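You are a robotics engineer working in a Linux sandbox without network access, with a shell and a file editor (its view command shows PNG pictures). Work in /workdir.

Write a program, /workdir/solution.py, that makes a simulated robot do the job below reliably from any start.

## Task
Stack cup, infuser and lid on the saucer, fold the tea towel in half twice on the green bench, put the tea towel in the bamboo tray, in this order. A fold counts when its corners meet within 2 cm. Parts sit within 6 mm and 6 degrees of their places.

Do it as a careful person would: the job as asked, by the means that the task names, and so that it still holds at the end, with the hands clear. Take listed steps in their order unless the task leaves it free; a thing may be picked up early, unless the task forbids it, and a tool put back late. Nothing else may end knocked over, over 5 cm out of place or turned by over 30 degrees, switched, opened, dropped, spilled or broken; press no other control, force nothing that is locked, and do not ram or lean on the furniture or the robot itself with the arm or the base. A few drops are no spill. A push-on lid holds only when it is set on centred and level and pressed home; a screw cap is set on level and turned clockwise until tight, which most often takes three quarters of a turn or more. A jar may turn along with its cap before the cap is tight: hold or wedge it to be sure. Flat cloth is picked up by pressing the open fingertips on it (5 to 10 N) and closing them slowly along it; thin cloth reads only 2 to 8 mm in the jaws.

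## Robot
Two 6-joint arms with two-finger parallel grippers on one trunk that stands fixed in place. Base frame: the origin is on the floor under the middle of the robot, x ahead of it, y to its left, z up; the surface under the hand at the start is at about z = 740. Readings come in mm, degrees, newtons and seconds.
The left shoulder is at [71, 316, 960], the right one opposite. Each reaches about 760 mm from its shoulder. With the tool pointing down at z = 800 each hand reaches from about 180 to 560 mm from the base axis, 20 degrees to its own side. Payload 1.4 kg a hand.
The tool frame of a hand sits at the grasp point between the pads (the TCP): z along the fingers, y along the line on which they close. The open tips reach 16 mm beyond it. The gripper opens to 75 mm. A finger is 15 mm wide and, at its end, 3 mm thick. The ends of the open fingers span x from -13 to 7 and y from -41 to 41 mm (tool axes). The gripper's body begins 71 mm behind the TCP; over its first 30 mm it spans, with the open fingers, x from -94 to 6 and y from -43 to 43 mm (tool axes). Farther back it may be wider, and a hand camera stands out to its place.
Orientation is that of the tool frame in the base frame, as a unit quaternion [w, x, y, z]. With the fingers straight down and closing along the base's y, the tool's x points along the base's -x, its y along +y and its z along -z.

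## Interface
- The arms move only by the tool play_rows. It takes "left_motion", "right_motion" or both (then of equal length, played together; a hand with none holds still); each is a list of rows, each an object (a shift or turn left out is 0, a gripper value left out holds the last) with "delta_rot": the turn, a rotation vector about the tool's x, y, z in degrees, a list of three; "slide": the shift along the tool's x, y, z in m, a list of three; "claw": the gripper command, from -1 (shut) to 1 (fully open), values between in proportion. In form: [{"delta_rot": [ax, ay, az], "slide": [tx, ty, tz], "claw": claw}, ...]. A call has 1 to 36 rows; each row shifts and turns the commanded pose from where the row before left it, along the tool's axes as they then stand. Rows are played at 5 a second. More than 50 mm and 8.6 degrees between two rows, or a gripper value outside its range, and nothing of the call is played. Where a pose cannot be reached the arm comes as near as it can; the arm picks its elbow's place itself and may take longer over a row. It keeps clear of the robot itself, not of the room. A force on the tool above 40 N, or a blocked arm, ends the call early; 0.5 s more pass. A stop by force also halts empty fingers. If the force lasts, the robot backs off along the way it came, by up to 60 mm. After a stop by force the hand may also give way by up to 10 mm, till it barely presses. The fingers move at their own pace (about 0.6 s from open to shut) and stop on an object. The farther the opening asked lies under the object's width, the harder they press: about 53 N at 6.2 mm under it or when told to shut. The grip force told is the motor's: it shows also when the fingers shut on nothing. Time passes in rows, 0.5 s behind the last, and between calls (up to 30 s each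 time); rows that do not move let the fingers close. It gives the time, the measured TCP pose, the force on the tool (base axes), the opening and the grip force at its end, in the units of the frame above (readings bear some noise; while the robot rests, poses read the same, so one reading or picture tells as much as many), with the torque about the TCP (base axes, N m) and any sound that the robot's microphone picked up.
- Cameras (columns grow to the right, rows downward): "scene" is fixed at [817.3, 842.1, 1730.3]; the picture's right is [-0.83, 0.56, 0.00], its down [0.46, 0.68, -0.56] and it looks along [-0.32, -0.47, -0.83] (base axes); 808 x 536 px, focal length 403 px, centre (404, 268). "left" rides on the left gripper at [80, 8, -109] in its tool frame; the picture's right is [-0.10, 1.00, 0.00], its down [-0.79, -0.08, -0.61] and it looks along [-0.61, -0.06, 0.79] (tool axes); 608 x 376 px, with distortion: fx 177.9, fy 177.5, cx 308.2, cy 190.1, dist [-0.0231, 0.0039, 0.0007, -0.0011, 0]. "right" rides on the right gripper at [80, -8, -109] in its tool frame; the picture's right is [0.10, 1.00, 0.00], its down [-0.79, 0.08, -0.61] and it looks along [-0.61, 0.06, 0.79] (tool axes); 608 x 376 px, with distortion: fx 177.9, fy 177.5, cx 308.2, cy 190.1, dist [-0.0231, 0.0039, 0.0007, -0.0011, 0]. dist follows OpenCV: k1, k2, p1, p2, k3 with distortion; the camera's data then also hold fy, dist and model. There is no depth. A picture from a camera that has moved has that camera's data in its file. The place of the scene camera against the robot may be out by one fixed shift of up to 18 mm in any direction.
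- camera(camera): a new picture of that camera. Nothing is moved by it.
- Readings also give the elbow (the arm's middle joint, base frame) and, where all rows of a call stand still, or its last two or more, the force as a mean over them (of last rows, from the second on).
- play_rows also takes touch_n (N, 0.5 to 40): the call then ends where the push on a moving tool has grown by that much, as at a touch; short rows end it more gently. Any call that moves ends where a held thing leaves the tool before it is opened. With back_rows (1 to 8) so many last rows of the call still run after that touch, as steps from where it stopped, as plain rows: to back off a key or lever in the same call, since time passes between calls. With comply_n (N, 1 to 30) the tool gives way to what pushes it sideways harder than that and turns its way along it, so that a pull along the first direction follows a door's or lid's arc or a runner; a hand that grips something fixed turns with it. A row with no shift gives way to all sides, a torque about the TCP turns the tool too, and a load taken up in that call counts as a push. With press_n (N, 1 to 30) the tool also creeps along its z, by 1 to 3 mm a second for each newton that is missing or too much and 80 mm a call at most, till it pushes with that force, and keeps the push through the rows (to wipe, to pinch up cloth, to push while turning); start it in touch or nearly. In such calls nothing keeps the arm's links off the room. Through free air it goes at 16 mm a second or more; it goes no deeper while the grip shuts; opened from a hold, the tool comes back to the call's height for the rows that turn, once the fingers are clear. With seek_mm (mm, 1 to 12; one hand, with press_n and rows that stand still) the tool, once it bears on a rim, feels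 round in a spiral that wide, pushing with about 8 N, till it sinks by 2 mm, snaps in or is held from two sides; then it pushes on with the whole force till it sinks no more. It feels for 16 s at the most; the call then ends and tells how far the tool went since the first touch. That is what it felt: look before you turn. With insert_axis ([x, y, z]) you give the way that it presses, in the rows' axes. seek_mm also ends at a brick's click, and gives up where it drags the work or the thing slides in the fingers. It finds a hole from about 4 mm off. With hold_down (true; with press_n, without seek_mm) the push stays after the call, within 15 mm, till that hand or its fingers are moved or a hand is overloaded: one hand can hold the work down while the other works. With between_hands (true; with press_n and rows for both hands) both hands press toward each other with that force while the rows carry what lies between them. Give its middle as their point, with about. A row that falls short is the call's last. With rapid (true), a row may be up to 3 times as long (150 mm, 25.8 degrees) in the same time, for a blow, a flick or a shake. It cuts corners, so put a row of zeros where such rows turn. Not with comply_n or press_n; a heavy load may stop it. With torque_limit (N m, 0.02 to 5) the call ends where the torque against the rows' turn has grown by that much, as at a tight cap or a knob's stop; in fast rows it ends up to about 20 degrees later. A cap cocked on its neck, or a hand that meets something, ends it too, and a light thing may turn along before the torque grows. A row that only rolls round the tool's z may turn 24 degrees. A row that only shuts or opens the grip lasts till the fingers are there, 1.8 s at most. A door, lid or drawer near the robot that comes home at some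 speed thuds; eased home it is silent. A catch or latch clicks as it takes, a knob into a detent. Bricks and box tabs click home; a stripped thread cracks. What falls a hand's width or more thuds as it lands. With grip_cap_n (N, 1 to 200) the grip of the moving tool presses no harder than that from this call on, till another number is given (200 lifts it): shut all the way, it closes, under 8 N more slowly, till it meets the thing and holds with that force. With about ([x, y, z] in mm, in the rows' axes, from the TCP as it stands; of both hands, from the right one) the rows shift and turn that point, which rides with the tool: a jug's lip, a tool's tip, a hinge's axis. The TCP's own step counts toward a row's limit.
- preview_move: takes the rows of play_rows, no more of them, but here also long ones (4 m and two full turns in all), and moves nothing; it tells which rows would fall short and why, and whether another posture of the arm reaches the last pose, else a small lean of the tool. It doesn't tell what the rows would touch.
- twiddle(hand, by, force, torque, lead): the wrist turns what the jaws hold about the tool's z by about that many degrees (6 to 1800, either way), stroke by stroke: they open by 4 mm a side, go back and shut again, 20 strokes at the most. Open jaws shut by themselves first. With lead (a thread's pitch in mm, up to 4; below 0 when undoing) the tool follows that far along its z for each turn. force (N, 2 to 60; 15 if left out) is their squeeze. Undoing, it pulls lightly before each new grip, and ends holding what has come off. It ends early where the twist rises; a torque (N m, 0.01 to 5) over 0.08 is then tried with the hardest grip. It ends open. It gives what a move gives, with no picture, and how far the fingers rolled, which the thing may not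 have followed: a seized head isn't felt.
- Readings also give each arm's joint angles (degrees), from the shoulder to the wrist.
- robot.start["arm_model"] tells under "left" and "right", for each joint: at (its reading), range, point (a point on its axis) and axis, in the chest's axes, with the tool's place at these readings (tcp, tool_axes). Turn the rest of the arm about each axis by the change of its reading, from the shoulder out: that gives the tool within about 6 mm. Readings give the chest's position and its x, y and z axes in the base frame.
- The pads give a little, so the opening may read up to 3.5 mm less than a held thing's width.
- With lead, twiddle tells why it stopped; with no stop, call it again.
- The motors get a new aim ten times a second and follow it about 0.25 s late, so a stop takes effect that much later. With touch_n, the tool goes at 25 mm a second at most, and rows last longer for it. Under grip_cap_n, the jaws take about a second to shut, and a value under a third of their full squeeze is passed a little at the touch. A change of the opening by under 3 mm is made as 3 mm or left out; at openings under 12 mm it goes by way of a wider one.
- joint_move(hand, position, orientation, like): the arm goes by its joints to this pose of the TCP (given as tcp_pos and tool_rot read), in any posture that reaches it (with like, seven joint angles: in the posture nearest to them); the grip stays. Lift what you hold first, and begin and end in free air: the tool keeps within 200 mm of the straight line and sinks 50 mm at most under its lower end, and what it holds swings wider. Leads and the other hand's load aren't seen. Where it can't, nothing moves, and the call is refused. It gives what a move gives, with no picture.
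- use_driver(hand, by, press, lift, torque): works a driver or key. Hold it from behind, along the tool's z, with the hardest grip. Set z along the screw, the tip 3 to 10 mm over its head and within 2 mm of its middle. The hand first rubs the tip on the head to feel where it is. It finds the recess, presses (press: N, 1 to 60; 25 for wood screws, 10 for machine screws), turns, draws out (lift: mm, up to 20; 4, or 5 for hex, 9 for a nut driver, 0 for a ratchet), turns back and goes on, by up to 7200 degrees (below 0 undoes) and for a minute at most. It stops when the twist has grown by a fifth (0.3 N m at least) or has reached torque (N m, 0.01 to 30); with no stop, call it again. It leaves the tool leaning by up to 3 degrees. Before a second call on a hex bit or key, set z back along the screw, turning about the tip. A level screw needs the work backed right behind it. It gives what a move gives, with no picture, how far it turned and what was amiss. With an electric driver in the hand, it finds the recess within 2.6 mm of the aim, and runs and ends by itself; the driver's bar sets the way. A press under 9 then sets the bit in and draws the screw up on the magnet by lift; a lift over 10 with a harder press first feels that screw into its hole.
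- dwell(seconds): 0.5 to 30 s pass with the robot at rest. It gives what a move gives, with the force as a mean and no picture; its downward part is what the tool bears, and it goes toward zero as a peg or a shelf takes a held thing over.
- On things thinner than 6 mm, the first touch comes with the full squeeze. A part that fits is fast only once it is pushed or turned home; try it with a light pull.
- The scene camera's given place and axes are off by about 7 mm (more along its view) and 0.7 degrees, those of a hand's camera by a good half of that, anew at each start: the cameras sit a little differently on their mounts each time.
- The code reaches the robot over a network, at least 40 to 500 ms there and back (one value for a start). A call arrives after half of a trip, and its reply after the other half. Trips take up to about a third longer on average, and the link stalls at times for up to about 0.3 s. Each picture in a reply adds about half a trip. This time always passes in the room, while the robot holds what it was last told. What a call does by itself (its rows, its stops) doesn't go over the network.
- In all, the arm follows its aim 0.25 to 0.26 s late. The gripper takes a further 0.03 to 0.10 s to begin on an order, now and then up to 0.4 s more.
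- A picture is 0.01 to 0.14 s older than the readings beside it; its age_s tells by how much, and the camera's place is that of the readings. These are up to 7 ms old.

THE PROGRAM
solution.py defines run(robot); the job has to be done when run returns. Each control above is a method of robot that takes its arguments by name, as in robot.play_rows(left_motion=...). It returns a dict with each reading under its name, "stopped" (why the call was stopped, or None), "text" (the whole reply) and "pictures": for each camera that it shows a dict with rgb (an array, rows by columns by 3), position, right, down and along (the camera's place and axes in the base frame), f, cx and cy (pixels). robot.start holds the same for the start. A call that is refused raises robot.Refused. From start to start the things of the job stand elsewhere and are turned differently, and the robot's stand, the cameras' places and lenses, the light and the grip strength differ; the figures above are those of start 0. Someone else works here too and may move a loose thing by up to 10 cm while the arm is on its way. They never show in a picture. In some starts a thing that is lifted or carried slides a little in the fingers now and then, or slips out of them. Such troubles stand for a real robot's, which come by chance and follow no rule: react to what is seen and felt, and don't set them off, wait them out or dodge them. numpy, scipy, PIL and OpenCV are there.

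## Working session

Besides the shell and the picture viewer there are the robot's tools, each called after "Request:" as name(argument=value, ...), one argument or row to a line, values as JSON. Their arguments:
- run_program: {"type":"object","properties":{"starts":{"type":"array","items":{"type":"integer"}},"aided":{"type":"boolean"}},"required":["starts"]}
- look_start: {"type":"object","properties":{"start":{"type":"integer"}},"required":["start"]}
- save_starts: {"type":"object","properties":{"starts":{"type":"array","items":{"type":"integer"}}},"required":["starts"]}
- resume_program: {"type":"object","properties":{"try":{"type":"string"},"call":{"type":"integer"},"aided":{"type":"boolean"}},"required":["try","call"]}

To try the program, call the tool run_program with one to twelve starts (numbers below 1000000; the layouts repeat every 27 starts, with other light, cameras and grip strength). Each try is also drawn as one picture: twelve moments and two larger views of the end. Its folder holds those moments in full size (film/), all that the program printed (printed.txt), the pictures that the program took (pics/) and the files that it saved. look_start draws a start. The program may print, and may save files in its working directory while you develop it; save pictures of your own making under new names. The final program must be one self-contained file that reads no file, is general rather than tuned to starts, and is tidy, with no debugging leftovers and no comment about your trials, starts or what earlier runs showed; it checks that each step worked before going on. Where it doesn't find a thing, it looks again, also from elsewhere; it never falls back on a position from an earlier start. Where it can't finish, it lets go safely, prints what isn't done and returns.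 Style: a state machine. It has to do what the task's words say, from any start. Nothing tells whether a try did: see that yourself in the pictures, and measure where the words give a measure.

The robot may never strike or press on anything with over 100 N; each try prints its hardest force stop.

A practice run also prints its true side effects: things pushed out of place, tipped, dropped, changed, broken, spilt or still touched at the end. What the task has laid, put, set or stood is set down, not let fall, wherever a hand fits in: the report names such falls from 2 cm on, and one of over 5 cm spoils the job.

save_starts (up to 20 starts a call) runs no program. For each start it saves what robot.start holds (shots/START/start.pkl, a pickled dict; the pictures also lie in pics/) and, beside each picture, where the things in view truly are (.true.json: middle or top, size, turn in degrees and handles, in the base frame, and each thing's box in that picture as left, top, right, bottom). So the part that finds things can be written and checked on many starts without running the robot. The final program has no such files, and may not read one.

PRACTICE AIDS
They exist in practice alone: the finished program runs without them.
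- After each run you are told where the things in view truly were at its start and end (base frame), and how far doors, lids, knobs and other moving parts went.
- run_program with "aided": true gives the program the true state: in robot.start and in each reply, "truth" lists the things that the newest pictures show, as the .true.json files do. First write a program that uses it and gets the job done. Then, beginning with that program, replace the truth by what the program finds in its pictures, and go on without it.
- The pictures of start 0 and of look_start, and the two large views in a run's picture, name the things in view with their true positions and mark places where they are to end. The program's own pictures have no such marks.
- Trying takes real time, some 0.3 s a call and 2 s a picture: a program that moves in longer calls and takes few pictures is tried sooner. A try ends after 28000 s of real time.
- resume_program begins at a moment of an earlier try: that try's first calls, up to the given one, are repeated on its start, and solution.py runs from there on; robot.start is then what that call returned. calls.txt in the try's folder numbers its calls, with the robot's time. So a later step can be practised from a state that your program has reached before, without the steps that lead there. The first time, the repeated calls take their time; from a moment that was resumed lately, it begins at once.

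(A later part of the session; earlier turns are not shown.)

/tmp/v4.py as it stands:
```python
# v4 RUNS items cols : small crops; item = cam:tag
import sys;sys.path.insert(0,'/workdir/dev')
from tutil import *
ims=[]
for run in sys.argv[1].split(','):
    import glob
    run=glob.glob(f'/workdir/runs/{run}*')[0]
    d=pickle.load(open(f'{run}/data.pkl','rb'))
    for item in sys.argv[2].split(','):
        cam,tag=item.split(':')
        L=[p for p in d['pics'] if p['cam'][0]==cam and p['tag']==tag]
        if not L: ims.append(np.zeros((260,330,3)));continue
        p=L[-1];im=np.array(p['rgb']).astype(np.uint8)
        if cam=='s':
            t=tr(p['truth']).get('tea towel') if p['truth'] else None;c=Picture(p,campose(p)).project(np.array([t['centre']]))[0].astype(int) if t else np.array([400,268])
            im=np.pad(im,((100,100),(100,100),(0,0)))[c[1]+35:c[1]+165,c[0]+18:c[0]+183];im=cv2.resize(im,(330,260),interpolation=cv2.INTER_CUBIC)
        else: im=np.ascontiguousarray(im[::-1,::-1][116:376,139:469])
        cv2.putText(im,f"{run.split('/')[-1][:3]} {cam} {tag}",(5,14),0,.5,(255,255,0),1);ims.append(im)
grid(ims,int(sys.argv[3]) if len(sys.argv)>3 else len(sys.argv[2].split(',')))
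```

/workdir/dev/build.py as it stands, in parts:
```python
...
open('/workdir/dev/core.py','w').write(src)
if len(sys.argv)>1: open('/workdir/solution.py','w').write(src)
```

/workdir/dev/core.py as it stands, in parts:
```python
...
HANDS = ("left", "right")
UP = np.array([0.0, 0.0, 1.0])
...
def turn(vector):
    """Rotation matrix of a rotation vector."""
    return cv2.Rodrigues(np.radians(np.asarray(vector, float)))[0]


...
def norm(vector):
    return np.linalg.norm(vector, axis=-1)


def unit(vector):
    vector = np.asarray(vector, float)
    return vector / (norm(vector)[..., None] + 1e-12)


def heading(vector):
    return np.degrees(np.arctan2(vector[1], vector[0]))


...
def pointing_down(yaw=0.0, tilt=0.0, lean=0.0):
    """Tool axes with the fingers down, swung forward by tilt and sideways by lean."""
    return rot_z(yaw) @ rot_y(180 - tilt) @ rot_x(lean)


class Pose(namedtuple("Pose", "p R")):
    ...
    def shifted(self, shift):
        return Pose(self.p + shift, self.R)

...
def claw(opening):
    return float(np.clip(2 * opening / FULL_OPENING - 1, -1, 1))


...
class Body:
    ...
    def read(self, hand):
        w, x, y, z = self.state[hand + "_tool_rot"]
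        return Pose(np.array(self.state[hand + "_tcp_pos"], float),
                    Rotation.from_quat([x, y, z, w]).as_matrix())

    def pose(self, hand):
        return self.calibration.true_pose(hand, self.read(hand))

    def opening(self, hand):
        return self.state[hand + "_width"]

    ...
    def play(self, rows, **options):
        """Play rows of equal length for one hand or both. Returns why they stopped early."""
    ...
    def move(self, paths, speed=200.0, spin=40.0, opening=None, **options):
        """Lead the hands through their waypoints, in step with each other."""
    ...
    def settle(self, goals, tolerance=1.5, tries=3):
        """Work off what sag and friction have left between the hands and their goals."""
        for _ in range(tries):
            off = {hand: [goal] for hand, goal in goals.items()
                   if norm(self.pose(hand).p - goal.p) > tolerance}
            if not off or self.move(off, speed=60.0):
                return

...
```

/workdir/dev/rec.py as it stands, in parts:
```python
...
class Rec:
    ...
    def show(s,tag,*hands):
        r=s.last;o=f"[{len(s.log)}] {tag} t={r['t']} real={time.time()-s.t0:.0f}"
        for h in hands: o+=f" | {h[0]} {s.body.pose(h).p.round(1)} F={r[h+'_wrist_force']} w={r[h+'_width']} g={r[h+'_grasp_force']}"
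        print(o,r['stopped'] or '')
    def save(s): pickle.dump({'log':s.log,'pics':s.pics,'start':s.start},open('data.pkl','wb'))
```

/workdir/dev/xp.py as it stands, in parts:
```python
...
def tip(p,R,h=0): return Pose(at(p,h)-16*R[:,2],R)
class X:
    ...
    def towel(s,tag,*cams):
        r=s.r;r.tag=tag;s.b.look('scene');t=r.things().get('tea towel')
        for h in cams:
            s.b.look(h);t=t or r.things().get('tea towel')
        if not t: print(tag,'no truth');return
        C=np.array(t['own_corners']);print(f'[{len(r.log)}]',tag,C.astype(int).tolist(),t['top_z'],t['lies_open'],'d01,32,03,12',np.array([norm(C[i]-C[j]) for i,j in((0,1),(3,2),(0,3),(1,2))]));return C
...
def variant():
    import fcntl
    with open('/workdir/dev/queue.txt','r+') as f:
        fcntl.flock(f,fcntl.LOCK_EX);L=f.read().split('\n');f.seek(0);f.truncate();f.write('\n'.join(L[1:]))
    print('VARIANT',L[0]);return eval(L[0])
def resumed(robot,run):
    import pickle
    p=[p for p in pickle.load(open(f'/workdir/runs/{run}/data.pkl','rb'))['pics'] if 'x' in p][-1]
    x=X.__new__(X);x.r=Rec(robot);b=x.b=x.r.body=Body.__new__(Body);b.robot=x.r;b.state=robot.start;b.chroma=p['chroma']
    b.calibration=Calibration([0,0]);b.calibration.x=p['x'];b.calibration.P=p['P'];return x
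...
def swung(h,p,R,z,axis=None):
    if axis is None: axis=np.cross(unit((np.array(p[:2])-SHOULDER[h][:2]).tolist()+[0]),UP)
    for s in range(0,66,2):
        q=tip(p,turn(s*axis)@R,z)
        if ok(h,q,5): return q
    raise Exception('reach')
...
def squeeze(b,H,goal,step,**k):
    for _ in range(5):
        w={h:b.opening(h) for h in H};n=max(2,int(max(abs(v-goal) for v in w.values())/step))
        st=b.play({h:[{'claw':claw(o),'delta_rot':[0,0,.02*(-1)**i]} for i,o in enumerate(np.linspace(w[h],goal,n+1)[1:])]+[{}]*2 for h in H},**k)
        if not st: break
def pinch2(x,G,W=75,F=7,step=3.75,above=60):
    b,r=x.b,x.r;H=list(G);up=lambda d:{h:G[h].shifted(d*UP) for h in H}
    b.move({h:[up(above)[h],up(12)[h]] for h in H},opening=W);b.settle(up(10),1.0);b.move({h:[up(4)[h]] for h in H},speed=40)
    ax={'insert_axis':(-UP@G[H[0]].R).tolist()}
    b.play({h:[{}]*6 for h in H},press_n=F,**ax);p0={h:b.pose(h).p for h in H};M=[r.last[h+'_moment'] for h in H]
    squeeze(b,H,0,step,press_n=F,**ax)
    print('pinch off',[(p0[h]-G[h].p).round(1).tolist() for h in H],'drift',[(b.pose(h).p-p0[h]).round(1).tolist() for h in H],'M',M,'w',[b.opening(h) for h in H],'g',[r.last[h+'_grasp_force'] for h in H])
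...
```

Request:
resume_program(
  try="008_start0",
  call=34,
  aided=true,
)

```text
start 0: the program ran to its end; ended at 110 s after 35 calls; force stops 0; side effects: none; picture: runs/018_start0/film.png
truly, at the start (base frame, mm): saucer middle [477.0, 398.0, 748.0], turned -87.0 degrees; infuser cup middle [308.0, 425.0, 776.0], turned 109.0 degrees; steel infuser middle [432.0, 558.0, 769.0], turned 110.0 degrees; cup lid middle [693.0, 327.0, 755.0], turned -67.0 degrees; tea towel middle [421.0, 46.0, 741.0], its own corners [[256.0, -173.0, 741.0], [566.0, -190.0, 741.0], [589.0, 267.0, 741.0], [275.0, 281.0, 743.0]], 99% lying open; green bench top [595.0, 50.0, 740.0], turned -90.0 degrees; linen tray top [445.0, -320.0, 745.0], turned -90.0 degrees; bamboo tray middle [445.0, -320.0, 755.0], turned -90.0 degrees
truly, at the end (base frame, mm): saucer middle [477.0, 398.0, 748.0], turned -87.0 degrees; infuser cup middle [308.0, 425.0, 776.0], turned 109.0 degrees; steel infuser middle [432.0, 558.0, 769.0], turned 110.0 degrees; cup lid middle [693.0, 327.0, 755.0], turned -67.0 degrees; tea towel middle [439.0, -74.0, 748.0], its own corners [[423.0, 14.0, 741.0], [442.0, 27.0, 741.0], [413.0, 78.0, 741.0], [394.0, 68.0, 745.0]], 28% lying open; green bench top [595.0, 50.0, 740.0], turned -90.0 degrees; linen tray top [445.0, -320.0, 745.0], turned -90.0 degrees; bamboo tray middle [445.0, -320.0, 755.0], turned -90.0 degrees
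VARIANT dict(u=25,tl=30,tr=30,dz=25,W=60,F=14)
[1] start [[356, -178, 742], [361, -179, 741], [381, 279, 741], [374, 276, 745]] 768.0 0.51 d01,32,03,12 [  5.2   8.6 454.4 458.4]
None
None
[7] spine t=57.2 real=16 | l [329.4 400.7 920.6] F=[1.5, 0.3, 1.1] w=49.9 g=0.1 | r [503.1  36.5 759.1] F=[3.1, 0.1, 5.8] w=55.4 g=0.4 
[9] spine [[356, -178, 742], [361, -179, 741], [381, 279, 741], [374, 276, 745]] 767.0 0.51 d01,32,03,12 [  5.2   8.6 454.4 458.4]
[10] shut t=66.6 real=43 | l [329.2 401.  920.6] F=[0.0, 0.6, 0.3] w=49.9 g=0.0 | r [503.1  38.7 759.7] F=[-3.2, -0.5, 4.0] w=2.9 g=34.3 
[12] shut [[362, -166, 742], [366, -167, 741], [381, 271, 741], [374, 267, 745]] 772.0 0.46 d01,32,03,12 [  4.2   9.  433.2 438.3]
pinch off [[6.0, -0.1, 4.2]] drift [[6.9, 1.8, 0.3]] M [[0.51, 0.05, 0.11]] w [2.6] g [52.3]
[22] pinched [[349, -137, 741], [359, -154, 742], [372, 255, 741], [360, 239, 744]] 772.0 0.44 d01,32,03,12 [ 19.7  20.2 376.2 409.2]
leaves [-190.1 -206.6  202.6  186.1]
[23] go t=90.4 real=132 | l [361.7 121.5 959.8] F=[1.0, 0.2, -1.1] w=2.6 g=53.0 | r [469. 105. 983.] F=[-3.7, -2.2, -2.5] w=2.6 g=34.8 
[26] top [[429, 92, 752], [437, 90, 745], [438, 141, 746], [422, 150, 758]] 995.0 0.1 d01,32,03,12 [10.8 21.9 58.7 51. ]
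[27] go t=97.3 real=162 | l [ 349.  -126.8  769.7] F=[0.4, 4.2, 1.3] w=2.6 g=52.8 | r [ 465.3 -135.2  763.4] F=[-2.5, 1.5, 2.9] w=2.9 g=34.5 
[30] down [[423, 14, 741], [442, 27, 741], [412, 77, 741], [393, 66, 745]] 787.0 0.26 d01,32,03,12 [23.  22.3 60.2 58.3]
[32] up t=108.4 real=199 | l [ 339.4 -125.4  883.3] F=[-0.1, 0.1, -2.0] w=49.7 g=0.1 | r [ 474.7 -136.3  881.3] F=[-0.7, -0.3, -0.9] w=49.9 g=0.0 
[35] fold2 [[423, 14, 741], [442, 27, 741], [413, 78, 741], [394, 68, 745]] 788.0 0.28 d01,32,03,12 [23.  21.8 61.4 58.7]
```

```bash
cd /workdir; python3 /tmp/v4.py 018 r:spine,r:shut,l:pinched,r:pinched,s:top,l:top,r:top,s:down,l:down,r:down,s:fold2,l:fold2 4
```

```text
(no output)
```

View /tmp/a.png

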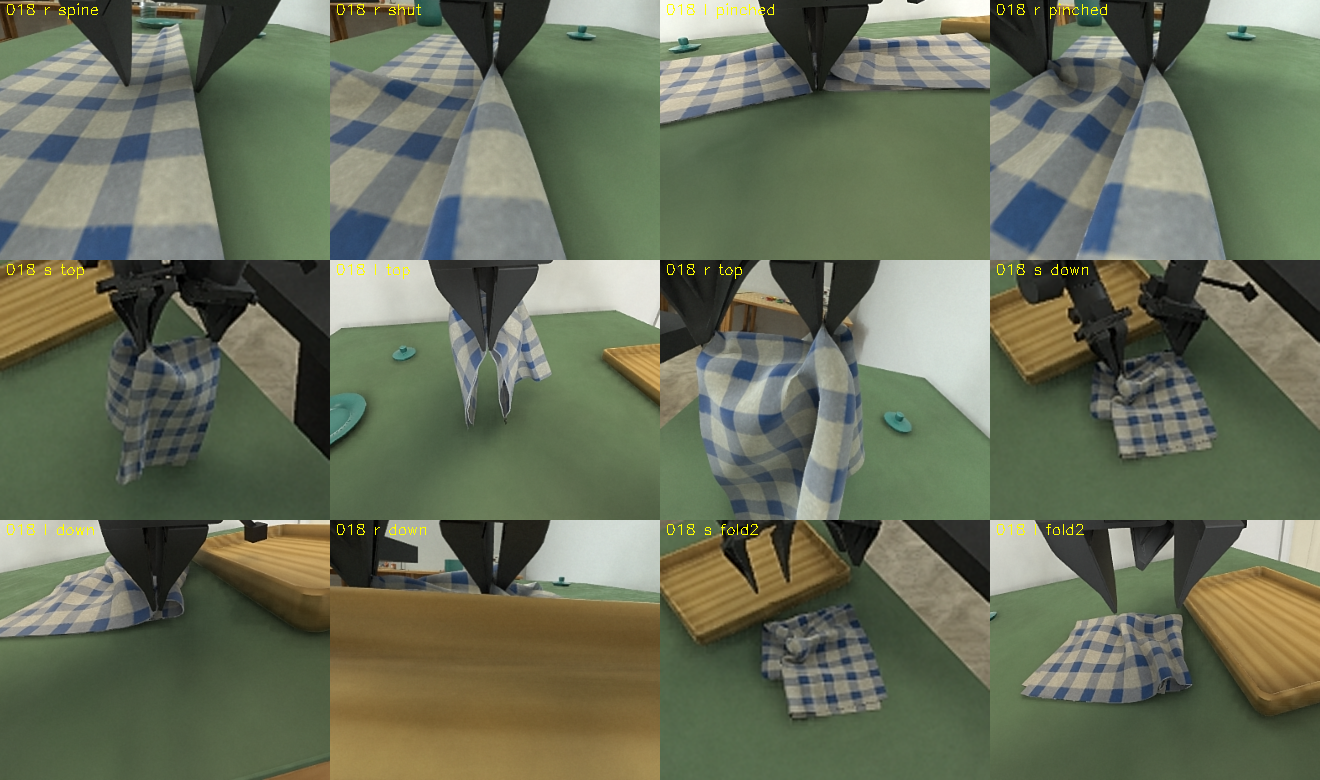

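```bash
cd /workdir
cat > solution.py <<'E'
import sys;sys.path.insert(0,'/workdir/dev')
from xp import *
def run(robot):
    x=resumed(robot,'008_start0');b,r=x.b,x.r;V=variant()
    try:
        C=x.towel('start')
        A=(C[0]+C[1])/2;B=(C[2]+C[3])/2;ey=unit(B-A);ey[2]=0;ex=np.cross(ey,UP);yaw=heading(ex);m=(A+B)/2;L=norm(B-A)
        h='left';a,W=V['a'],V['W'];R=turn(V['lean']*ex)@pointing_down(yaw,V['tl'])
        p=B+V['u']*ex-(a-W/2)*ey;G=tip(p,R)
        b.move({'left':[G.shifted(70*UP),G.shifted(12*UP)],'right':[Pose(np.array([330,-330,900.]),pointing_down(70,30))]*2},opening=W);b.settle({h:G.shifted(10*UP)},1.0);b.move({h:[G.shifted(4*UP)]},speed=40)
        ax={'insert_axis':(-UP@R).tolist()}
        b.play({h:[{}]*6},press_n=V['F'],**ax);r.show('press',h);print(r.last[h+'_moment']);x.towel('press',h)
        for _ in range(5):
            w=b.opening(h);n=max(2,int(w/3.75));d=(-ey*V['k']*w/2/n)@R/1000
            st=b.play({h:[{'claw':claw(o),'slide':d.tolist(),'delta_rot':[0,0,.02*(-1)**i]} for i,o in enumerate(np.linspace(w,0,n+1)[1:])]+[{}]*2},press_n=V['F'],**ax)
            if not st: break
        r.show('pinch',h);C=x.towel('pinched',h);e=b.pose(h);e=e.p+16*e.R[:,2];A=(C[0]+C[1])/2
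        span=(e-A)@ey;bite=L-span;print('bite',bite,(C-e)@ey)
        mid=A+L/2*ey+V['u']*ex;rad=L/2-bite
        P=lambda ang,k=1,z=0,l=0:swung(h,mid+k*rad*np.cos(np.radians(ang))*ey,turn(l*ex)@R,z+k*rad*np.sin(np.radians(ang)))
        b.move({h:[P(20,.96),P(45,.93),P(70,.93),P(90,.93)]},speed=100);r.show('top',h);x.towel('top',*HANDS)
        b.move({h:[P(115,.93),P(135,.93)]},speed=100);x.towel('laying',*HANDS)
        b.move({h:[P(155,.93),P(170,.95),P(180,.97,12)]},speed=100);r.show('down',h);x.towel('down',*HANDS)
        squeeze(b,[h],40,10);x.towel('open',h)
        b.move({h:[b.pose(h).shifted(40*UP-15*ey),b.pose(h).shifted(120*UP)]},speed=150);r.show('up',h)
        C=x.towel('fold2',*HANDS)
    finally: r.save()
E
cat > dev/queue.txt <<'E'
dict(u=35,tl=10,a=40,W=50,lean=-3,F=7,k=1)
dict(u=35,tl=10,a=58,W=50,lean=0,F=6,k=0)
E
```

```text
(no output)
```

Request:
resume_program(
  try="008_start0",
  call=34,
  aided=true,
)

```text
start 0: the program ran to its end; ended at 83 s after 29 calls; force stops 0; side effects: none; picture: runs/019_start0/film.png
truly, at the start (base frame, mm): saucer middle [477.0, 398.0, 748.0], turned -87.0 degrees; infuser cup middle [308.0, 425.0, 776.0], turned 109.0 degrees; steel infuser middle [432.0, 558.0, 769.0], turned 110.0 degrees; cup lid middle [693.0, 327.0, 755.0], turned -67.0 degrees; tea towel middle [421.0, 46.0, 741.0], its own corners [[256.0, -173.0, 741.0], [566.0, -190.0, 741.0], [589.0, 267.0, 741.0], [275.0, 281.0, 743.0]], 99% lying open; green bench top [595.0, 50.0, 740.0], turned -90.0 degrees; linen tray top [445.0, -320.0, 745.0], turned -90.0 degrees; bamboo tray middle [445.0, -320.0, 755.0], turned -90.0 degrees
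truly, at the end (base frame, mm): saucer middle [477.0, 398.0, 748.0], turned -87.0 degrees; infuser cup middle [308.0, 425.0, 776.0], turned 109.0 degrees; steel infuser middle [432.0, 558.0, 769.0], turned 110.0 degrees; cup lid middle [693.0, 327.0, 755.0], turned -67.0 degrees; tea towel middle [430.0, -59.0, 745.0], its own corners [[348.0, -164.0, 743.0], [352.0, -165.0, 741.0], [357.0, -128.0, 757.0], [350.0, -160.0, 758.0]], 26% lying open; green bench top [595.0, 50.0, 740.0], turned -90.0 degrees; linen tray top [445.0, -320.0, 745.0], turned -90.0 degrees; bamboo tray middle [445.0, -320.0, 755.0], turned -90.0 degrees
VARIANT dict(u=35,tl=10,a=40,W=50,lean=-3,F=7,k=1)
[1] start [[356, -178, 742], [361, -179, 741], [381, 279, 741], [374, 276, 745]] 768.0 0.51 d01,32,03,12 [  5.2   8.6 454.4 458.4]
[5] press t=55.3 real=13 | l [408.  262.7 759.8] F=[2.2, -0.6, 9.7] w=49.9 g=0.1 
[0.26, 0.06, -0.02]
[7] press [[356, -178, 742], [361, -179, 741], [381, 279, 741], [374, 276, 745]] 767.0 0.51 d01,32,03,12 [  5.2   8.6 454.4 458.4]
[8] pinch t=60.3 real=30 | l [408.4 243.2 760. ] F=[-2.9, 2.7, 6.6] w=4.7 g=52.8 
[10] pinched [[354, -172, 743], [358, -173, 741], [382, 248, 741], [378, 256, 745]] 760.0 0.49 d01,32,03,12 [  4.6   9.8 428.7 421.7]
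bite 38.722018950207826 [-417.3 -418.1    3.5   11.4]
[11] top t=65.6 real=46 | l [398.6  52.7 935.2] F=[-3.2, 2.1, -1.0] w=4.7 g=52.9 
[14] top [[354, -172, 743], [358, -173, 741], [370, 55, 917], [367, 63, 920]] 935.0 0.29 d01,32,03,12 [  4.6   9.1 294.5 288.3]
[18] laying [[354, -172, 743], [358, -173, 741], [365, -66, 860], [361, -58, 864]] 881.0 0.26 d01,32,03,12 [  4.6   9.8 166.4 160.2]
[19] down t=74.4 real=75 | l [ 390.  -128.7  767.8] F=[5.2, -3.8, 2.4] w=4.7 g=52.9 
[22] down [[351, -170, 743], [355, -171, 741], [363, -127, 748], [360, -119, 750]] 776.0 0.26 d01,32,03,12 [ 4.6  8.8 52.3 45.3]
[25] open [[348, -164, 743], [352, -164, 741], [356, -125, 753], [349, -144, 767]] 777.0 0.26 d01,32,03,12 [ 4.5 24.6 31.3 41. ]
[26] up t=81.4 real=97 | l [ 386.5 -131.5  857.8] F=[-1.5, 1.8, 0.4] w=39.5 g=0.1 
[29] fold2 [[348, -164, 743], [352, -165, 741], [357, -128, 757], [350, -160, 758]] 777.0 0.26 d01,32,03,12 [ 4.6 32.8 15.7 40.6]
```

Request:
resume_program(
  try="008_start0",
  call=34,
  aided=true,
)

```text
start 0: the program ran to its end; ended at 87 s after 32 calls; force stops 0; side effects: none; picture: runs/020_start0/film.png
truly, at the start (base frame, mm): saucer middle [477.0, 398.0, 748.0], turned -87.0 degrees; infuser cup middle [308.0, 425.0, 776.0], turned 109.0 degrees; steel infuser middle [432.0, 558.0, 769.0], turned 110.0 degrees; cup lid middle [693.0, 327.0, 755.0], turned -67.0 degrees; tea towel middle [421.0, 46.0, 741.0], its own corners [[256.0, -173.0, 741.0], [566.0, -190.0, 741.0], [589.0, 267.0, 741.0], [275.0, 281.0, 743.0]], 99% lying open; green bench top [595.0, 50.0, 740.0], turned -90.0 degrees; linen tray top [445.0, -320.0, 745.0], turned -90.0 degrees; bamboo tray middle [445.0, -320.0, 755.0], turned -90.0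 degrees
truly, at the end (base frame, mm): saucer middle [477.0, 398.0, 748.0], turned -87.0 degrees; infuser cup middle [308.0, 425.0, 776.0], turned 109.0 degrees; steel infuser middle [432.0, 558.0, 769.0], turned 110.0 degrees; cup lid middle [693.0, 327.0, 755.0], turned -67.0 degrees; tea towel middle [415.0, -22.0, 747.0], its own corners [[346.0, -154.0, 741.0], [353.0, -159.0, 741.0], [280.0, 49.0, 741.0], [353.0, -82.0, 751.0]], 35% lying open; green bench top [595.0, 50.0, 740.0], turned -90.0 degrees; linen tray top [445.0, -320.0, 745.0], turned -90.0 degrees; bamboo tray middle [445.0, -320.0, 755.0], turned -90.0 degrees
VARIANT dict(u=35,tl=10,a=58,W=50,lean=0,F=6,k=0)
[1] start [[356, -178, 742], [361, -179, 741], [381, 279, 741], [374, 276, 745]] 768.0 0.51 d01,32,03,12 [  5.2   8.6 454.4 458.4]
[7] press t=57.4 real=19 | l [407.7 244.  760.5] F=[-3.3, -0.1, 7.8] w=49.9 g=0.0 
[0.11, -0.02, 0.04]
[9] press [[356, -178, 742], [361, -179, 741], [381, 279, 741], [374, 276, 745]] 768.0 0.51 d01,32,03,12 [  5.2   8.6 454.4 458.4]
[11] pinch t=65.8 real=46 | l [409.4 244.  760.4] F=[-1.3, 0.5, 7.1] w=2.1 g=52.8 
[13] pinched [[350, -162, 741], [356, -166, 741], [379, 270, 741], [374, 261, 743]] 761.0 0.5 d01,32,03,12 [  7.2  10.5 423.7 436.6]
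bite 46.43086633764233 [-408.1 -411.8   24.7   15.5]
[14] top t=70.6 real=64 | l [392.7  63.3 922.4] F=[-3.9, 3.5, -0.5] w=2.1 g=52.4 
[17] top [[350, -162, 741], [356, -166, 741], [336, 205, 741], [356, 75, 892]] 921.0 0.38 d01,32,03,12 [  7.2 200.3 281.1 371.5]
[21] laying [[350, -162, 741], [356, -166, 741], [295, 94, 741], [354, -46, 847]] 876.0 0.35 d01,32,03,12 [  7.2 185.2 157.2 267.1]
[22] down t=78.7 real=94 | l [ 387.2 -113.1  767.1] F=[-3.1, 4.7, 3.6] w=2.1 g=53.3 
[25] down [[349, -160, 741], [356, -165, 741], [280, 49, 741], [353, -94, 749]] 782.0 0.35 d01,32,03,12 [  8.6 160.8  66.6 227.1]
[28] open [[346, -154, 741], [353, -158, 741], [280, 49, 741], [353, -79, 750]] 782.0 0.35 d01,32,03,12 [  8.1 147.6  75.9 219.5]
[29] up t=85.4 real=123 | l [ 387.3 -125.7  797.8] F=[-2.5, 3.2, -1.0] w=40.0 g=0.0 
[32] fold2 [[346, -154, 741], [353, -159, 741], [280, 49, 741], [353, -82, 751]] 783.0 0.35 d01,32,03,12 [  8.6 150.3  73.  220.4]
```

```bash
cd /workdir; python3 /tmp/v4.py 019 l:press,l:pinched,s:top,r:top,s:laying,r:laying,s:down,l:down,l:open,s:fold2,l:fold2,r:fold2 4
```

```text
(no output)
```

View /tmp/a.png

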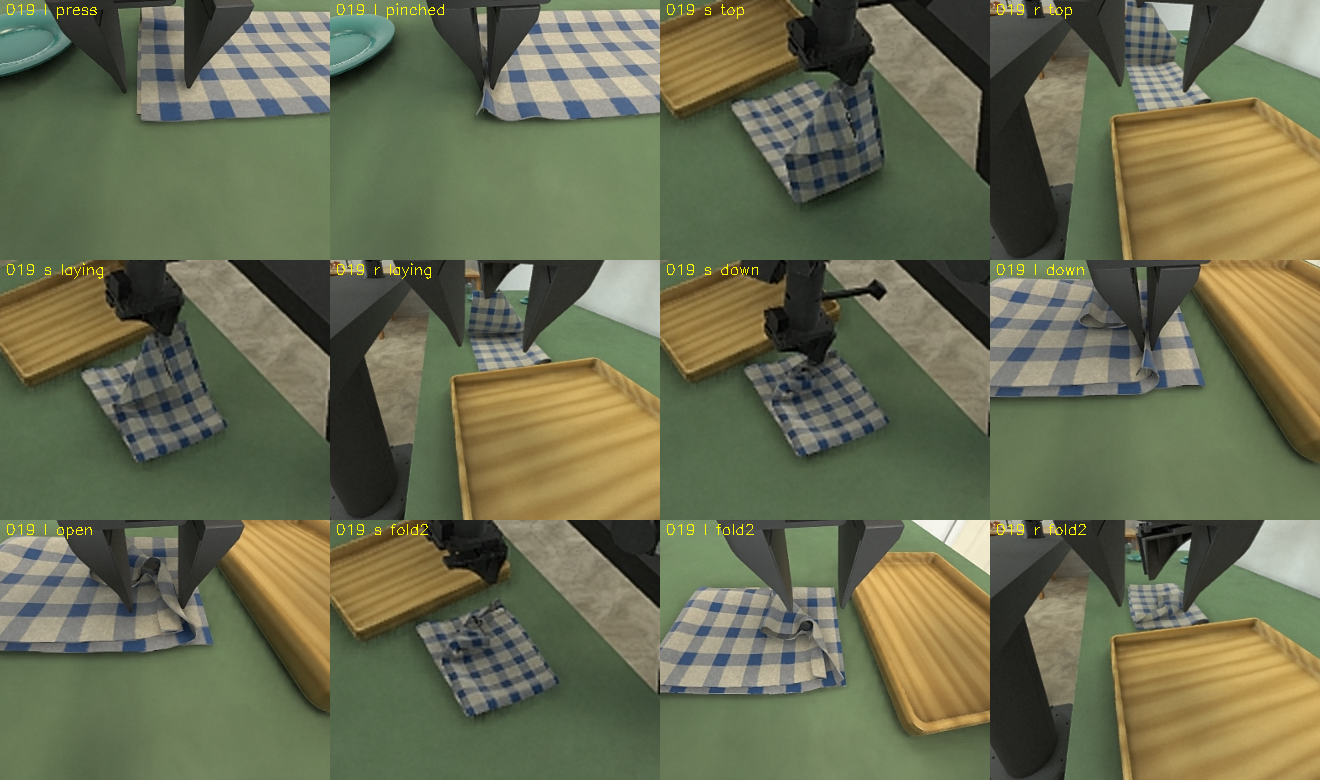

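```bash
cd /workdir
python3 - <<'E'
s=open('/workdir/solution.py').read()
s=s.replace("""        squeeze(b,[h],40,10);x.towel('open',h)
        b.move({h:[b.pose(h).shifted(40*UP-15*ey),b.pose(h).shifted(120*UP)]},speed=150);r.show('up',h)""",
"""        squeeze(b,[h],25,8);x.towel('open',h)
        b.move({h:[b.pose(h).shifted(-35*ey),b.pose(h).shifted(40*UP-50*ey),b.pose(h).shifted(120*UP)]},speed=80);r.show('up',h)""")
s=s.replace("r.show('press',h);print(r.last[h+'_moment']);x.towel('press',h)","r.show('press',h)")
s=s.replace("""        b.move({h:[P(115,.93),P(135,.93)]},speed=100);x.towel('laying',*HANDS)
        b.move({h:[P(155,.93),""","""        b.move({h:[P(115,.93),P(135,.93),P(155,.93),""")
open('/workdir/solution.py','w').write(s)
E
cat > dev/queue.txt <<'E'
dict(u=70,tl=10,a=32,W=42,lean=-3,F=7,k=1)
dict(u=95,tl=10,a=40,W=50,lean=-3,F=7,k=1)
E
```

```text
(no output)
```

Request:
resume_program(
  try="008_start0",
  call=34,
  aided=true,
)

```text
start 0: the program ran to its end; ended at 81 s after 25 calls; force stops 0; side effects: tea towel is still touched; picture: runs/021_start0/film.png
truly, at the start (base frame, mm): saucer middle [477.0, 398.0, 748.0], turned -87.0 degrees; infuser cup middle [308.0, 425.0, 776.0], turned 109.0 degrees; steel infuser middle [432.0, 558.0, 769.0], turned 110.0 degrees; cup lid middle [693.0, 327.0, 755.0], turned -67.0 degrees; tea towel middle [421.0, 46.0, 741.0], its own corners [[256.0, -173.0, 741.0], [566.0, -190.0, 741.0], [589.0, 267.0, 741.0], [275.0, 281.0, 743.0]], 99% lying open; green bench top [595.0, 50.0, 740.0], turned -90.0 degrees; linen tray top [445.0, -320.0, 745.0], turned -90.0 degrees; bamboo tray middle [445.0, -320.0, 755.0], turned -90.0 degrees
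truly, at the end (base frame, mm): saucer middle [477.0, 398.0, 748.0], turned -87.0 degrees; infuser cup middle [308.0, 425.0, 776.0], turned 109.0 degrees; steel infuser middle [432.0, 558.0, 769.0], turned 110.0 degrees; cup lid middle [693.0, 327.0, 755.0], turned -67.0 degrees; tea towel middle [438.0, -78.0, 746.0], its own corners [[355.0, -172.0, 742.0], [359.0, -172.0, 741.0], [391.0, -133.0, 774.0], [368.0, -175.0, 788.0]], 25% lying open; green bench top [595.0, 50.0, 740.0], turned -90.0 degrees; linen tray top [445.0, -320.0, 745.0], turned -90.0 degrees; bamboo tray middle [445.0, -320.0, 755.0], turned -90.0 degrees
VARIANT dict(u=70,tl=10,a=32,W=42,lean=-3,F=7,k=1)
[1] start [[356, -178, 742], [361, -179, 741], [381, 279, 741], [374, 276, 745]] 768.0 0.51 d01,32,03,12 [  5.2   8.6 454.4 458.4]
[7] press t=57.4 real=18 | l [444.8 263.5 759. ] F=[-0.8, 0.5, 8.4] w=42.1 g=0.1 
[8] pinch t=60.9 real=32 | l [444.8 247.4 759.8] F=[-0.2, 2.7, 9.3] w=2.6 g=43.1 
[10] pinched [[356, -171, 743], [360, -172, 741], [402, 273, 754], [394, 278, 760]] 772.0 0.48 d01,32,03,12 [  4.6  11.2 450.9 447.2]
bite 34.046362221772085 [-421.9 -422.8   23.6   28.3]
[11] top t=66.3 real=61 | l [434.2  53.1 937.8] F=[-5.0, 2.6, -1.1] w=2.6 g=42.3 
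[14] top [[356, -171, 743], [360, -172, 741], [388, 73, 921], [377, 77, 932]] 951.0 0.28 d01,32,03,12 [  4.6  16.1 312.5 305.3]
[15] down t=72.4 real=90 | l [ 427.  -129.5  765.1] F=[4.2, -4.3, 1.6] w=2.6 g=42.3 
[18] down [[356, -171, 743], [360, -172, 741], [375, -121, 749], [368, -113, 753]] 790.0 0.25 d01,32,03,12 [ 4.6 11.4 60.1 53.8]
[21] open [[356, -171, 743], [360, -172, 741], [385, -118, 765], [367, -129, 780]] 785.0 0.25 d01,32,03,12 [ 4.6 25.9 57.  64.2]
[22] up t=78.9 real=118 | l [ 428.8 -155.1  767.4] F=[-1.3, 1.8, 1.8] w=24.7 g=0.2 
[25] fold2 [[355, -172, 742], [359, -172, 741], [392, -133, 773], [368, -175, 788]] 795.0 0.25 d01,32,03,12 [ 4.1 50.6 47.9 60.3]
```

Request:
resume_program(
  try="008_start0",
  call=34,
  aided=true,
)

```text
start 0: the program ran to its end; ended at 90 s after 25 calls; force stops 0; side effects: tea towel is still touched; picture: runs/022_start0/film.png
truly, at the start (base frame, mm): saucer middle [477.0, 398.0, 748.0], turned -87.0 degrees; infuser cup middle [308.0, 425.0, 776.0], turned 109.0 degrees; steel infuser middle [432.0, 558.0, 769.0], turned 110.0 degrees; cup lid middle [693.0, 327.0, 755.0], turned -67.0 degrees; tea towel middle [421.0, 46.0, 741.0], its own corners [[256.0, -173.0, 741.0], [566.0, -190.0, 741.0], [589.0, 267.0, 741.0], [275.0, 281.0, 743.0]], 99% lying open; green bench top [595.0, 50.0, 740.0], turned -90.0 degrees; linen tray top [445.0, -320.0, 745.0], turned -90.0 degrees; bamboo tray middle [445.0, -320.0, 755.0], turned -90.0 degrees
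truly, at the end (base frame, mm): saucer middle [477.0, 398.0, 748.0], turned -87.0 degrees; infuser cup middle [308.0, 425.0, 776.0], turned 109.0 degrees; steel infuser middle [432.0, 558.0, 769.0], turned 110.0 degrees; cup lid middle [693.0, 327.0, 755.0], turned -67.0 degrees; tea towel middle [441.0, -66.0, 745.0], its own corners [[357.0, -172.0, 743.0], [361.0, -172.0, 741.0], [411.0, -90.0, 746.0], [370.0, -179.0, 749.0]], 26% lying open; green bench top [595.0, 50.0, 740.0], turned -90.0 degrees; linen tray top [445.0, -320.0, 745.0], turned -90.0 degrees; bamboo tray middle [445.0, -320.0, 755.0], turned -90.0 degrees
VARIANT dict(u=95,tl=10,a=40,W=50,lean=-3,F=7,k=1)
[1] start [[356, -178, 742], [361, -179, 741], [381, 279, 741], [374, 276, 745]] 768.0 0.51 d01,32,03,12 [  5.2   8.6 454.4 458.4]
[7] press t=57.4 real=19 | l [467.3 260.1 759.2] F=[2.8, -0.3, 8.5] w=49.9 g=0.0 
[8] pinch t=61.2 real=36 | l [467.7 240.5 759.3] F=[-2.9, 2.0, 6.9] w=5.5 g=33.8 
[10] pinched [[356, -174, 743], [360, -174, 741], [393, 281, 741], [385, 280, 742]] 764.0 0.49 d01,32,03,12 [  4.5   8.1 454.9 456.2]
bite 37.22175361138676 [-419.3 -419.1   36.9   35.6]
[11] top t=66.5 real=58 | l [458.5  48.1 934.6] F=[-4.5, 3.0, -2.1] w=5.5 g=34.0 
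[14] top [[356, -174, 743], [360, -174, 741], [400, 91, 896], [386, 92, 902]] 943.0 0.29 d01,32,03,12 [  4.5  15.3 311.3 309.6]
[15] down t=72.6 real=85 | l [ 452.8 -131.7  769.8] F=[-0.1, 0.6, 2.0] w=5.5 g=33.7 
[18] down [[359, -174, 743], [363, -174, 741], [423, -87, 745], [376, -119, 781]] 781.0 0.25 d01,32,03,12 [  4.5  67.3  69.  105.8]
[21] open [[359, -172, 743], [363, -173, 741], [412, -89, 745], [373, -176, 761]] 774.0 0.25 d01,32,03,12 [ 4.6 96.7 23.2 97.3]
[22] up t=88.2 real=134 | l [ 454.  -148.   771.4] F=[-0.6, 2.7, 4.1] w=25.5 g=0.1 
[25] fold2 [[357, -172, 743], [361, -172, 741], [411, -90, 746], [370, -179, 749]] 774.0 0.26 d01,32,03,12 [ 4.5 98.  15.9 96.2]
```

```bash
cd /workdir; python3 /tmp/v4.py 021,022 l:pinched,s:top,l:top,l:down,l:open,l:fold2 6
```

```text
(no output)
```

View /tmp/a.png

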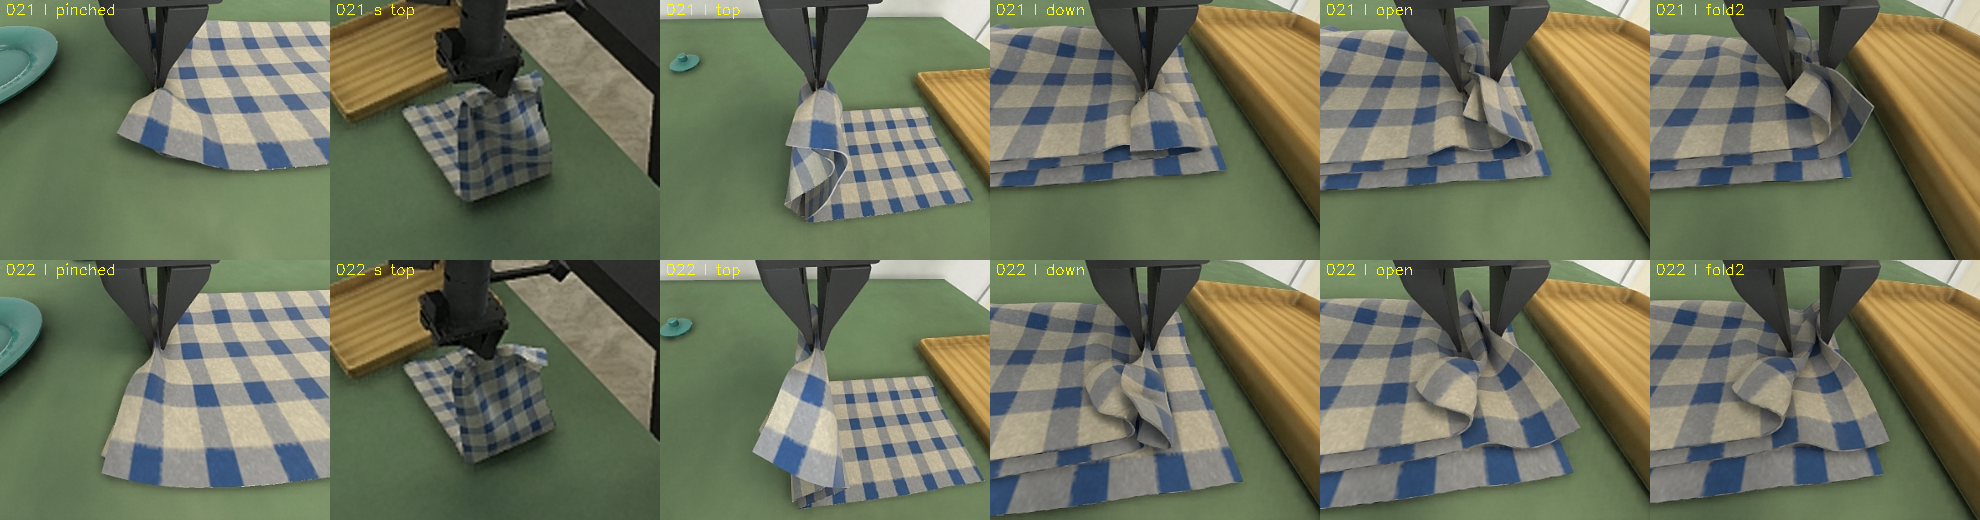

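```bash
cd /workdir
cat > solution.py <<'E'
import sys;sys.path.insert(0,'/workdir/dev')
from xp import *
def run(robot):
    x=resumed(robot,'008_start0');b,r=x.b,x.r;V=variant()
    try:
        C=x.towel('start');A=(C[0]+C[1])/2;B=(C[2]+C[3])/2;ey=unit(B-A);ey[2]=0;ex=np.cross(ey,UP);yaw=heading(ex);L=norm(B-A)
        h='left';m=(A+B)/2+V['u']*ex;R=pointing_down(yaw,V['tl'])
        b.move({'right':[Pose(np.array([330,-220,880.]),pointing_down(70,40))],'left':[tip(m,R,100)]})
        pinch2(x,{h:tip(m,R)},F=V['F']);C=x.towel('pinched',h);print('leaves',(C-b.pose(h).p)@ey)
        H=V['H'];dx=V.get('dx',0)
        P=lambda v,z,t=0,l=0,k=1:swung(h,m+v*ey+k*dx*ex,turn(l*ex)@pointing_down(yaw,V['tl']+t),z,-ey)
        dt=V['dt']
        b.move({h:[P(0,70,k=0),P(0,140,dt/2,k=.5),P(0,H,dt)]},speed=100);b.settle({h:P(0,H,dt)},3);r.show('top',h);x.towel('top',*HANDS)
        b.move({h:[P(45,H-3,dt),P(95,.9*H,dt),P(145,.68*H,dt*.7,-5)]},speed=100);x.towel('laying',*HANDS)
        b.move({h:[P(185,.38*H,dt*.4,-12),P(205,.15*H,0,-20),P(215,12,0,-20),P(225,10,0,-20)]},speed=100);r.show('down',h);x.towel('down',h)
        squeeze(b,[h],50,10);end=b.pose(h)
        b.move({h:[end.shifted(40*UP+15*ey),end.shifted(120*UP-30*ex-60*ey)]},speed=150)
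        C=x.towel('fold2',h)
    finally: r.save()
E
cat > dev/queue.txt <<'E'
dict(u=35,tl=10,F=5,H=195,dt=0)
dict(u=60,tl=10,F=5,H=195,dt=0)
dict(u=35,tl=20,F=7,H=185,dt=0)
E
```

```text
(no output)
```

Request:
resume_program(
  try="008_start0",
  call=34,
  aided=true,
)

```text
start 0: the program ran to its end; ended at 88 s after 28 calls; force stops 0; side effects: none; picture: runs/023_start0/film.png
truly, at the start (base frame, mm): saucer middle [477.0, 398.0, 748.0], turned -87.0 degrees; infuser cup middle [308.0, 425.0, 776.0], turned 109.0 degrees; steel infuser middle [432.0, 558.0, 769.0], turned 110.0 degrees; cup lid middle [693.0, 327.0, 755.0], turned -67.0 degrees; tea towel middle [421.0, 46.0, 741.0], its own corners [[256.0, -173.0, 741.0], [566.0, -190.0, 741.0], [589.0, 267.0, 741.0], [275.0, 281.0, 743.0]], 99% lying open; green bench top [595.0, 50.0, 740.0], turned -90.0 degrees; linen tray top [445.0, -320.0, 745.0], turned -90.0 degrees; bamboo tray middle [445.0, -320.0, 755.0], turned -90.0 degrees
truly, at the end (base frame, mm): saucer middle [477.0, 398.0, 748.0], turned -87.0 degrees; infuser cup middle [308.0, 425.0, 776.0], turned 109.0 degrees; steel infuser middle [432.0, 558.0, 769.0], turned 110.0 degrees; cup lid middle [693.0, 327.0, 755.0], turned -67.0 degrees; tea towel middle [429.0, 174.0, 749.0], its own corners [[336.0, 84.0, 748.0], [339.0, 85.0, 747.0], [341.0, 107.0, 741.0], [335.0, 93.0, 742.0]], 25% lying open; green bench top [595.0, 50.0, 740.0], turned -90.0 degrees; linen tray top [445.0, -320.0, 745.0], turned -90.0 degrees; bamboo tray middle [445.0, -320.0, 755.0], turned -90.0 degrees
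VARIANT dict(u=35,tl=10,F=5,H=195,dt=0)
[1] start [[356, -178, 742], [361, -179, 741], [381, 279, 741], [374, 276, 745]] 768.0 0.51 d01,32,03,12 [  5.2   8.6 454.4 458.4]
pinch off [[-0.2, -0.0, 4.0]] drift [[0.2, -2.4, 0.4]] M [[0.03, 0.05, -0.01]] w [3.1] g [53.3]
[12] pinched [[337, -141, 743], [340, -141, 741], [352, 242, 741], [344, 236, 745]] 777.0 0.45 d01,32,03,12 [  3.6  10.8 377.1 383.2]
leaves [-189.4 -189.3  193.9  187.6]
[14] top t=71.1 real=70 | l [399.6  48.5 950.5] F=[0.4, -0.6, -2.2] w=3.1 g=52.8 
[17] top [[337, 45, 744], [344, 59, 743], [340, 108, 741], [334, 71, 749]] 964.0 0.14 d01,32,03,12 [15.7 38.3 26.6 49.2]
[21] laying [[334, 86, 747], [339, 86, 746], [339, 108, 741], [336, 96, 741]] 903.0 0.17 d01,32,03,12 [ 5.1 12.4 11.8 22.6]
[22] down t=80.5 real=114 | l [409.5 273.3 767.2] F=[-2.1, -1.7, 3.2] w=3.1 g=52.8 
[24] down [[335, 85, 751], [339, 86, 749], [341, 108, 741], [335, 94, 741]] 778.0 0.24 d01,32,03,12 [ 4.6 15.2 13.5 23.5]
[28] fold2 [[336, 84, 748], [339, 85, 747], [341, 107, 741], [335, 93, 742]] 771.0 0.25 d01,32,03,12 [ 3.3 15.3 10.9 22.9]
```

Request:
resume_program(
  try="008_start0",
  call=34,
  aided=true,
)

```text
start 0: the program ran to its end; ended at 89 s after 27 calls; force stops 0; side effects: none; picture: runs/024_start0/film.png
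truly, at the start (base frame, mm): saucer middle [477.0, 398.0, 748.0], turned -87.0 degrees; infuser cup middle [308.0, 425.0, 776.0], turned 109.0 degrees; steel infuser middle [432.0, 558.0, 769.0], turned 110.0 degrees; cup lid middle [693.0, 327.0, 755.0], turned -67.0 degrees; tea towel middle [421.0, 46.0, 741.0], its own corners [[256.0, -173.0, 741.0], [566.0, -190.0, 741.0], [589.0, 267.0, 741.0], [275.0, 281.0, 743.0]], 99% lying open; green bench top [595.0, 50.0, 740.0], turned -90.0 degrees; linen tray top [445.0, -320.0, 745.0], turned -90.0 degrees; bamboo tray middle [445.0, -320.0, 755.0], turned -90.0 degrees
truly, at the end (base frame, mm): saucer middle [477.0, 398.0, 748.0], turned -87.0 degrees; infuser cup middle [308.0, 425.0, 776.0], turned 109.0 degrees; steel infuser middle [432.0, 558.0, 769.0], turned 110.0 degrees; cup lid middle [693.0, 327.0, 755.0], turned -67.0 degrees; tea towel middle [437.0, 188.0, 748.0], its own corners [[357.0, 82.0, 744.0], [360.0, 84.0, 743.0], [340.0, 96.0, 744.0], [353.0, 119.0, 741.0]], 27% lying open; green bench top [595.0, 50.0, 740.0], turned -90.0 degrees; linen tray top [445.0, -320.0, 745.0], turned -90.0 degrees; bamboo tray middle [445.0, -320.0, 755.0], turned -90.0 degrees
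VARIANT dict(u=60,tl=10,F=5,H=195,dt=0)
[1] start [[356, -178, 742], [361, -179, 741], [381, 279, 741], [374, 276, 745]] 768.0 0.51 d01,32,03,12 [  5.2   8.6 454.4 458.4]
pinch off [[-0.3, 0.6, 3.3]] drift [[0.9, -0.9, 0.2]] M [[-0.13, 0.01, 0.02]] w [3.1] g [32.7]
[11] pinched [[346, -142, 742], [350, -143, 741], [367, 242, 741], [359, 237, 745]] 779.0 0.43 d01,32,03,12 [  4.2  10.2 379.2 385.4]
leaves [-191.8 -192.6  192.7  187.4]
[13] top t=72.1 real=71 | l [423.9  47.6 950.2] F=[-1.5, 1.4, -2.1] w=3.1 g=32.0 
[16] top [[355, 28, 741], [358, 35, 741], [345, 62, 742], [341, 63, 747]] 964.0 0.12 d01,32,03,12 [ 7.6  6.5 38.2 30. ]
[20] laying [[358, 76, 741], [361, 79, 741], [342, 91, 747], [351, 114, 741]] 901.0 0.17 d01,32,03,12 [ 4.2 25.4 38.6 23.3]
[21] down t=81.4 real=113 | l [435.8 272.6 767.7] F=[-1.9, -1.0, 4.0] w=3.1 g=32.0 
[23] down [[357, 82, 744], [360, 85, 743], [340, 97, 744], [353, 119, 741]] 778.0 0.26 d01,32,03,12 [ 4.4 25.7 37.3 23.3]
[27] fold2 [[357, 82, 744], [360, 84, 743], [340, 96, 744], [353, 119, 741]] 766.0 0.27 d01,32,03,12 [ 3.7 26.6 37.3 23.3]
```

```bash
cd /workdir; python3 /tmp/v4.py 023,024 l:top,s:top,l:laying,s:laying,l:fold2 5
```

```text
(no output)
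```

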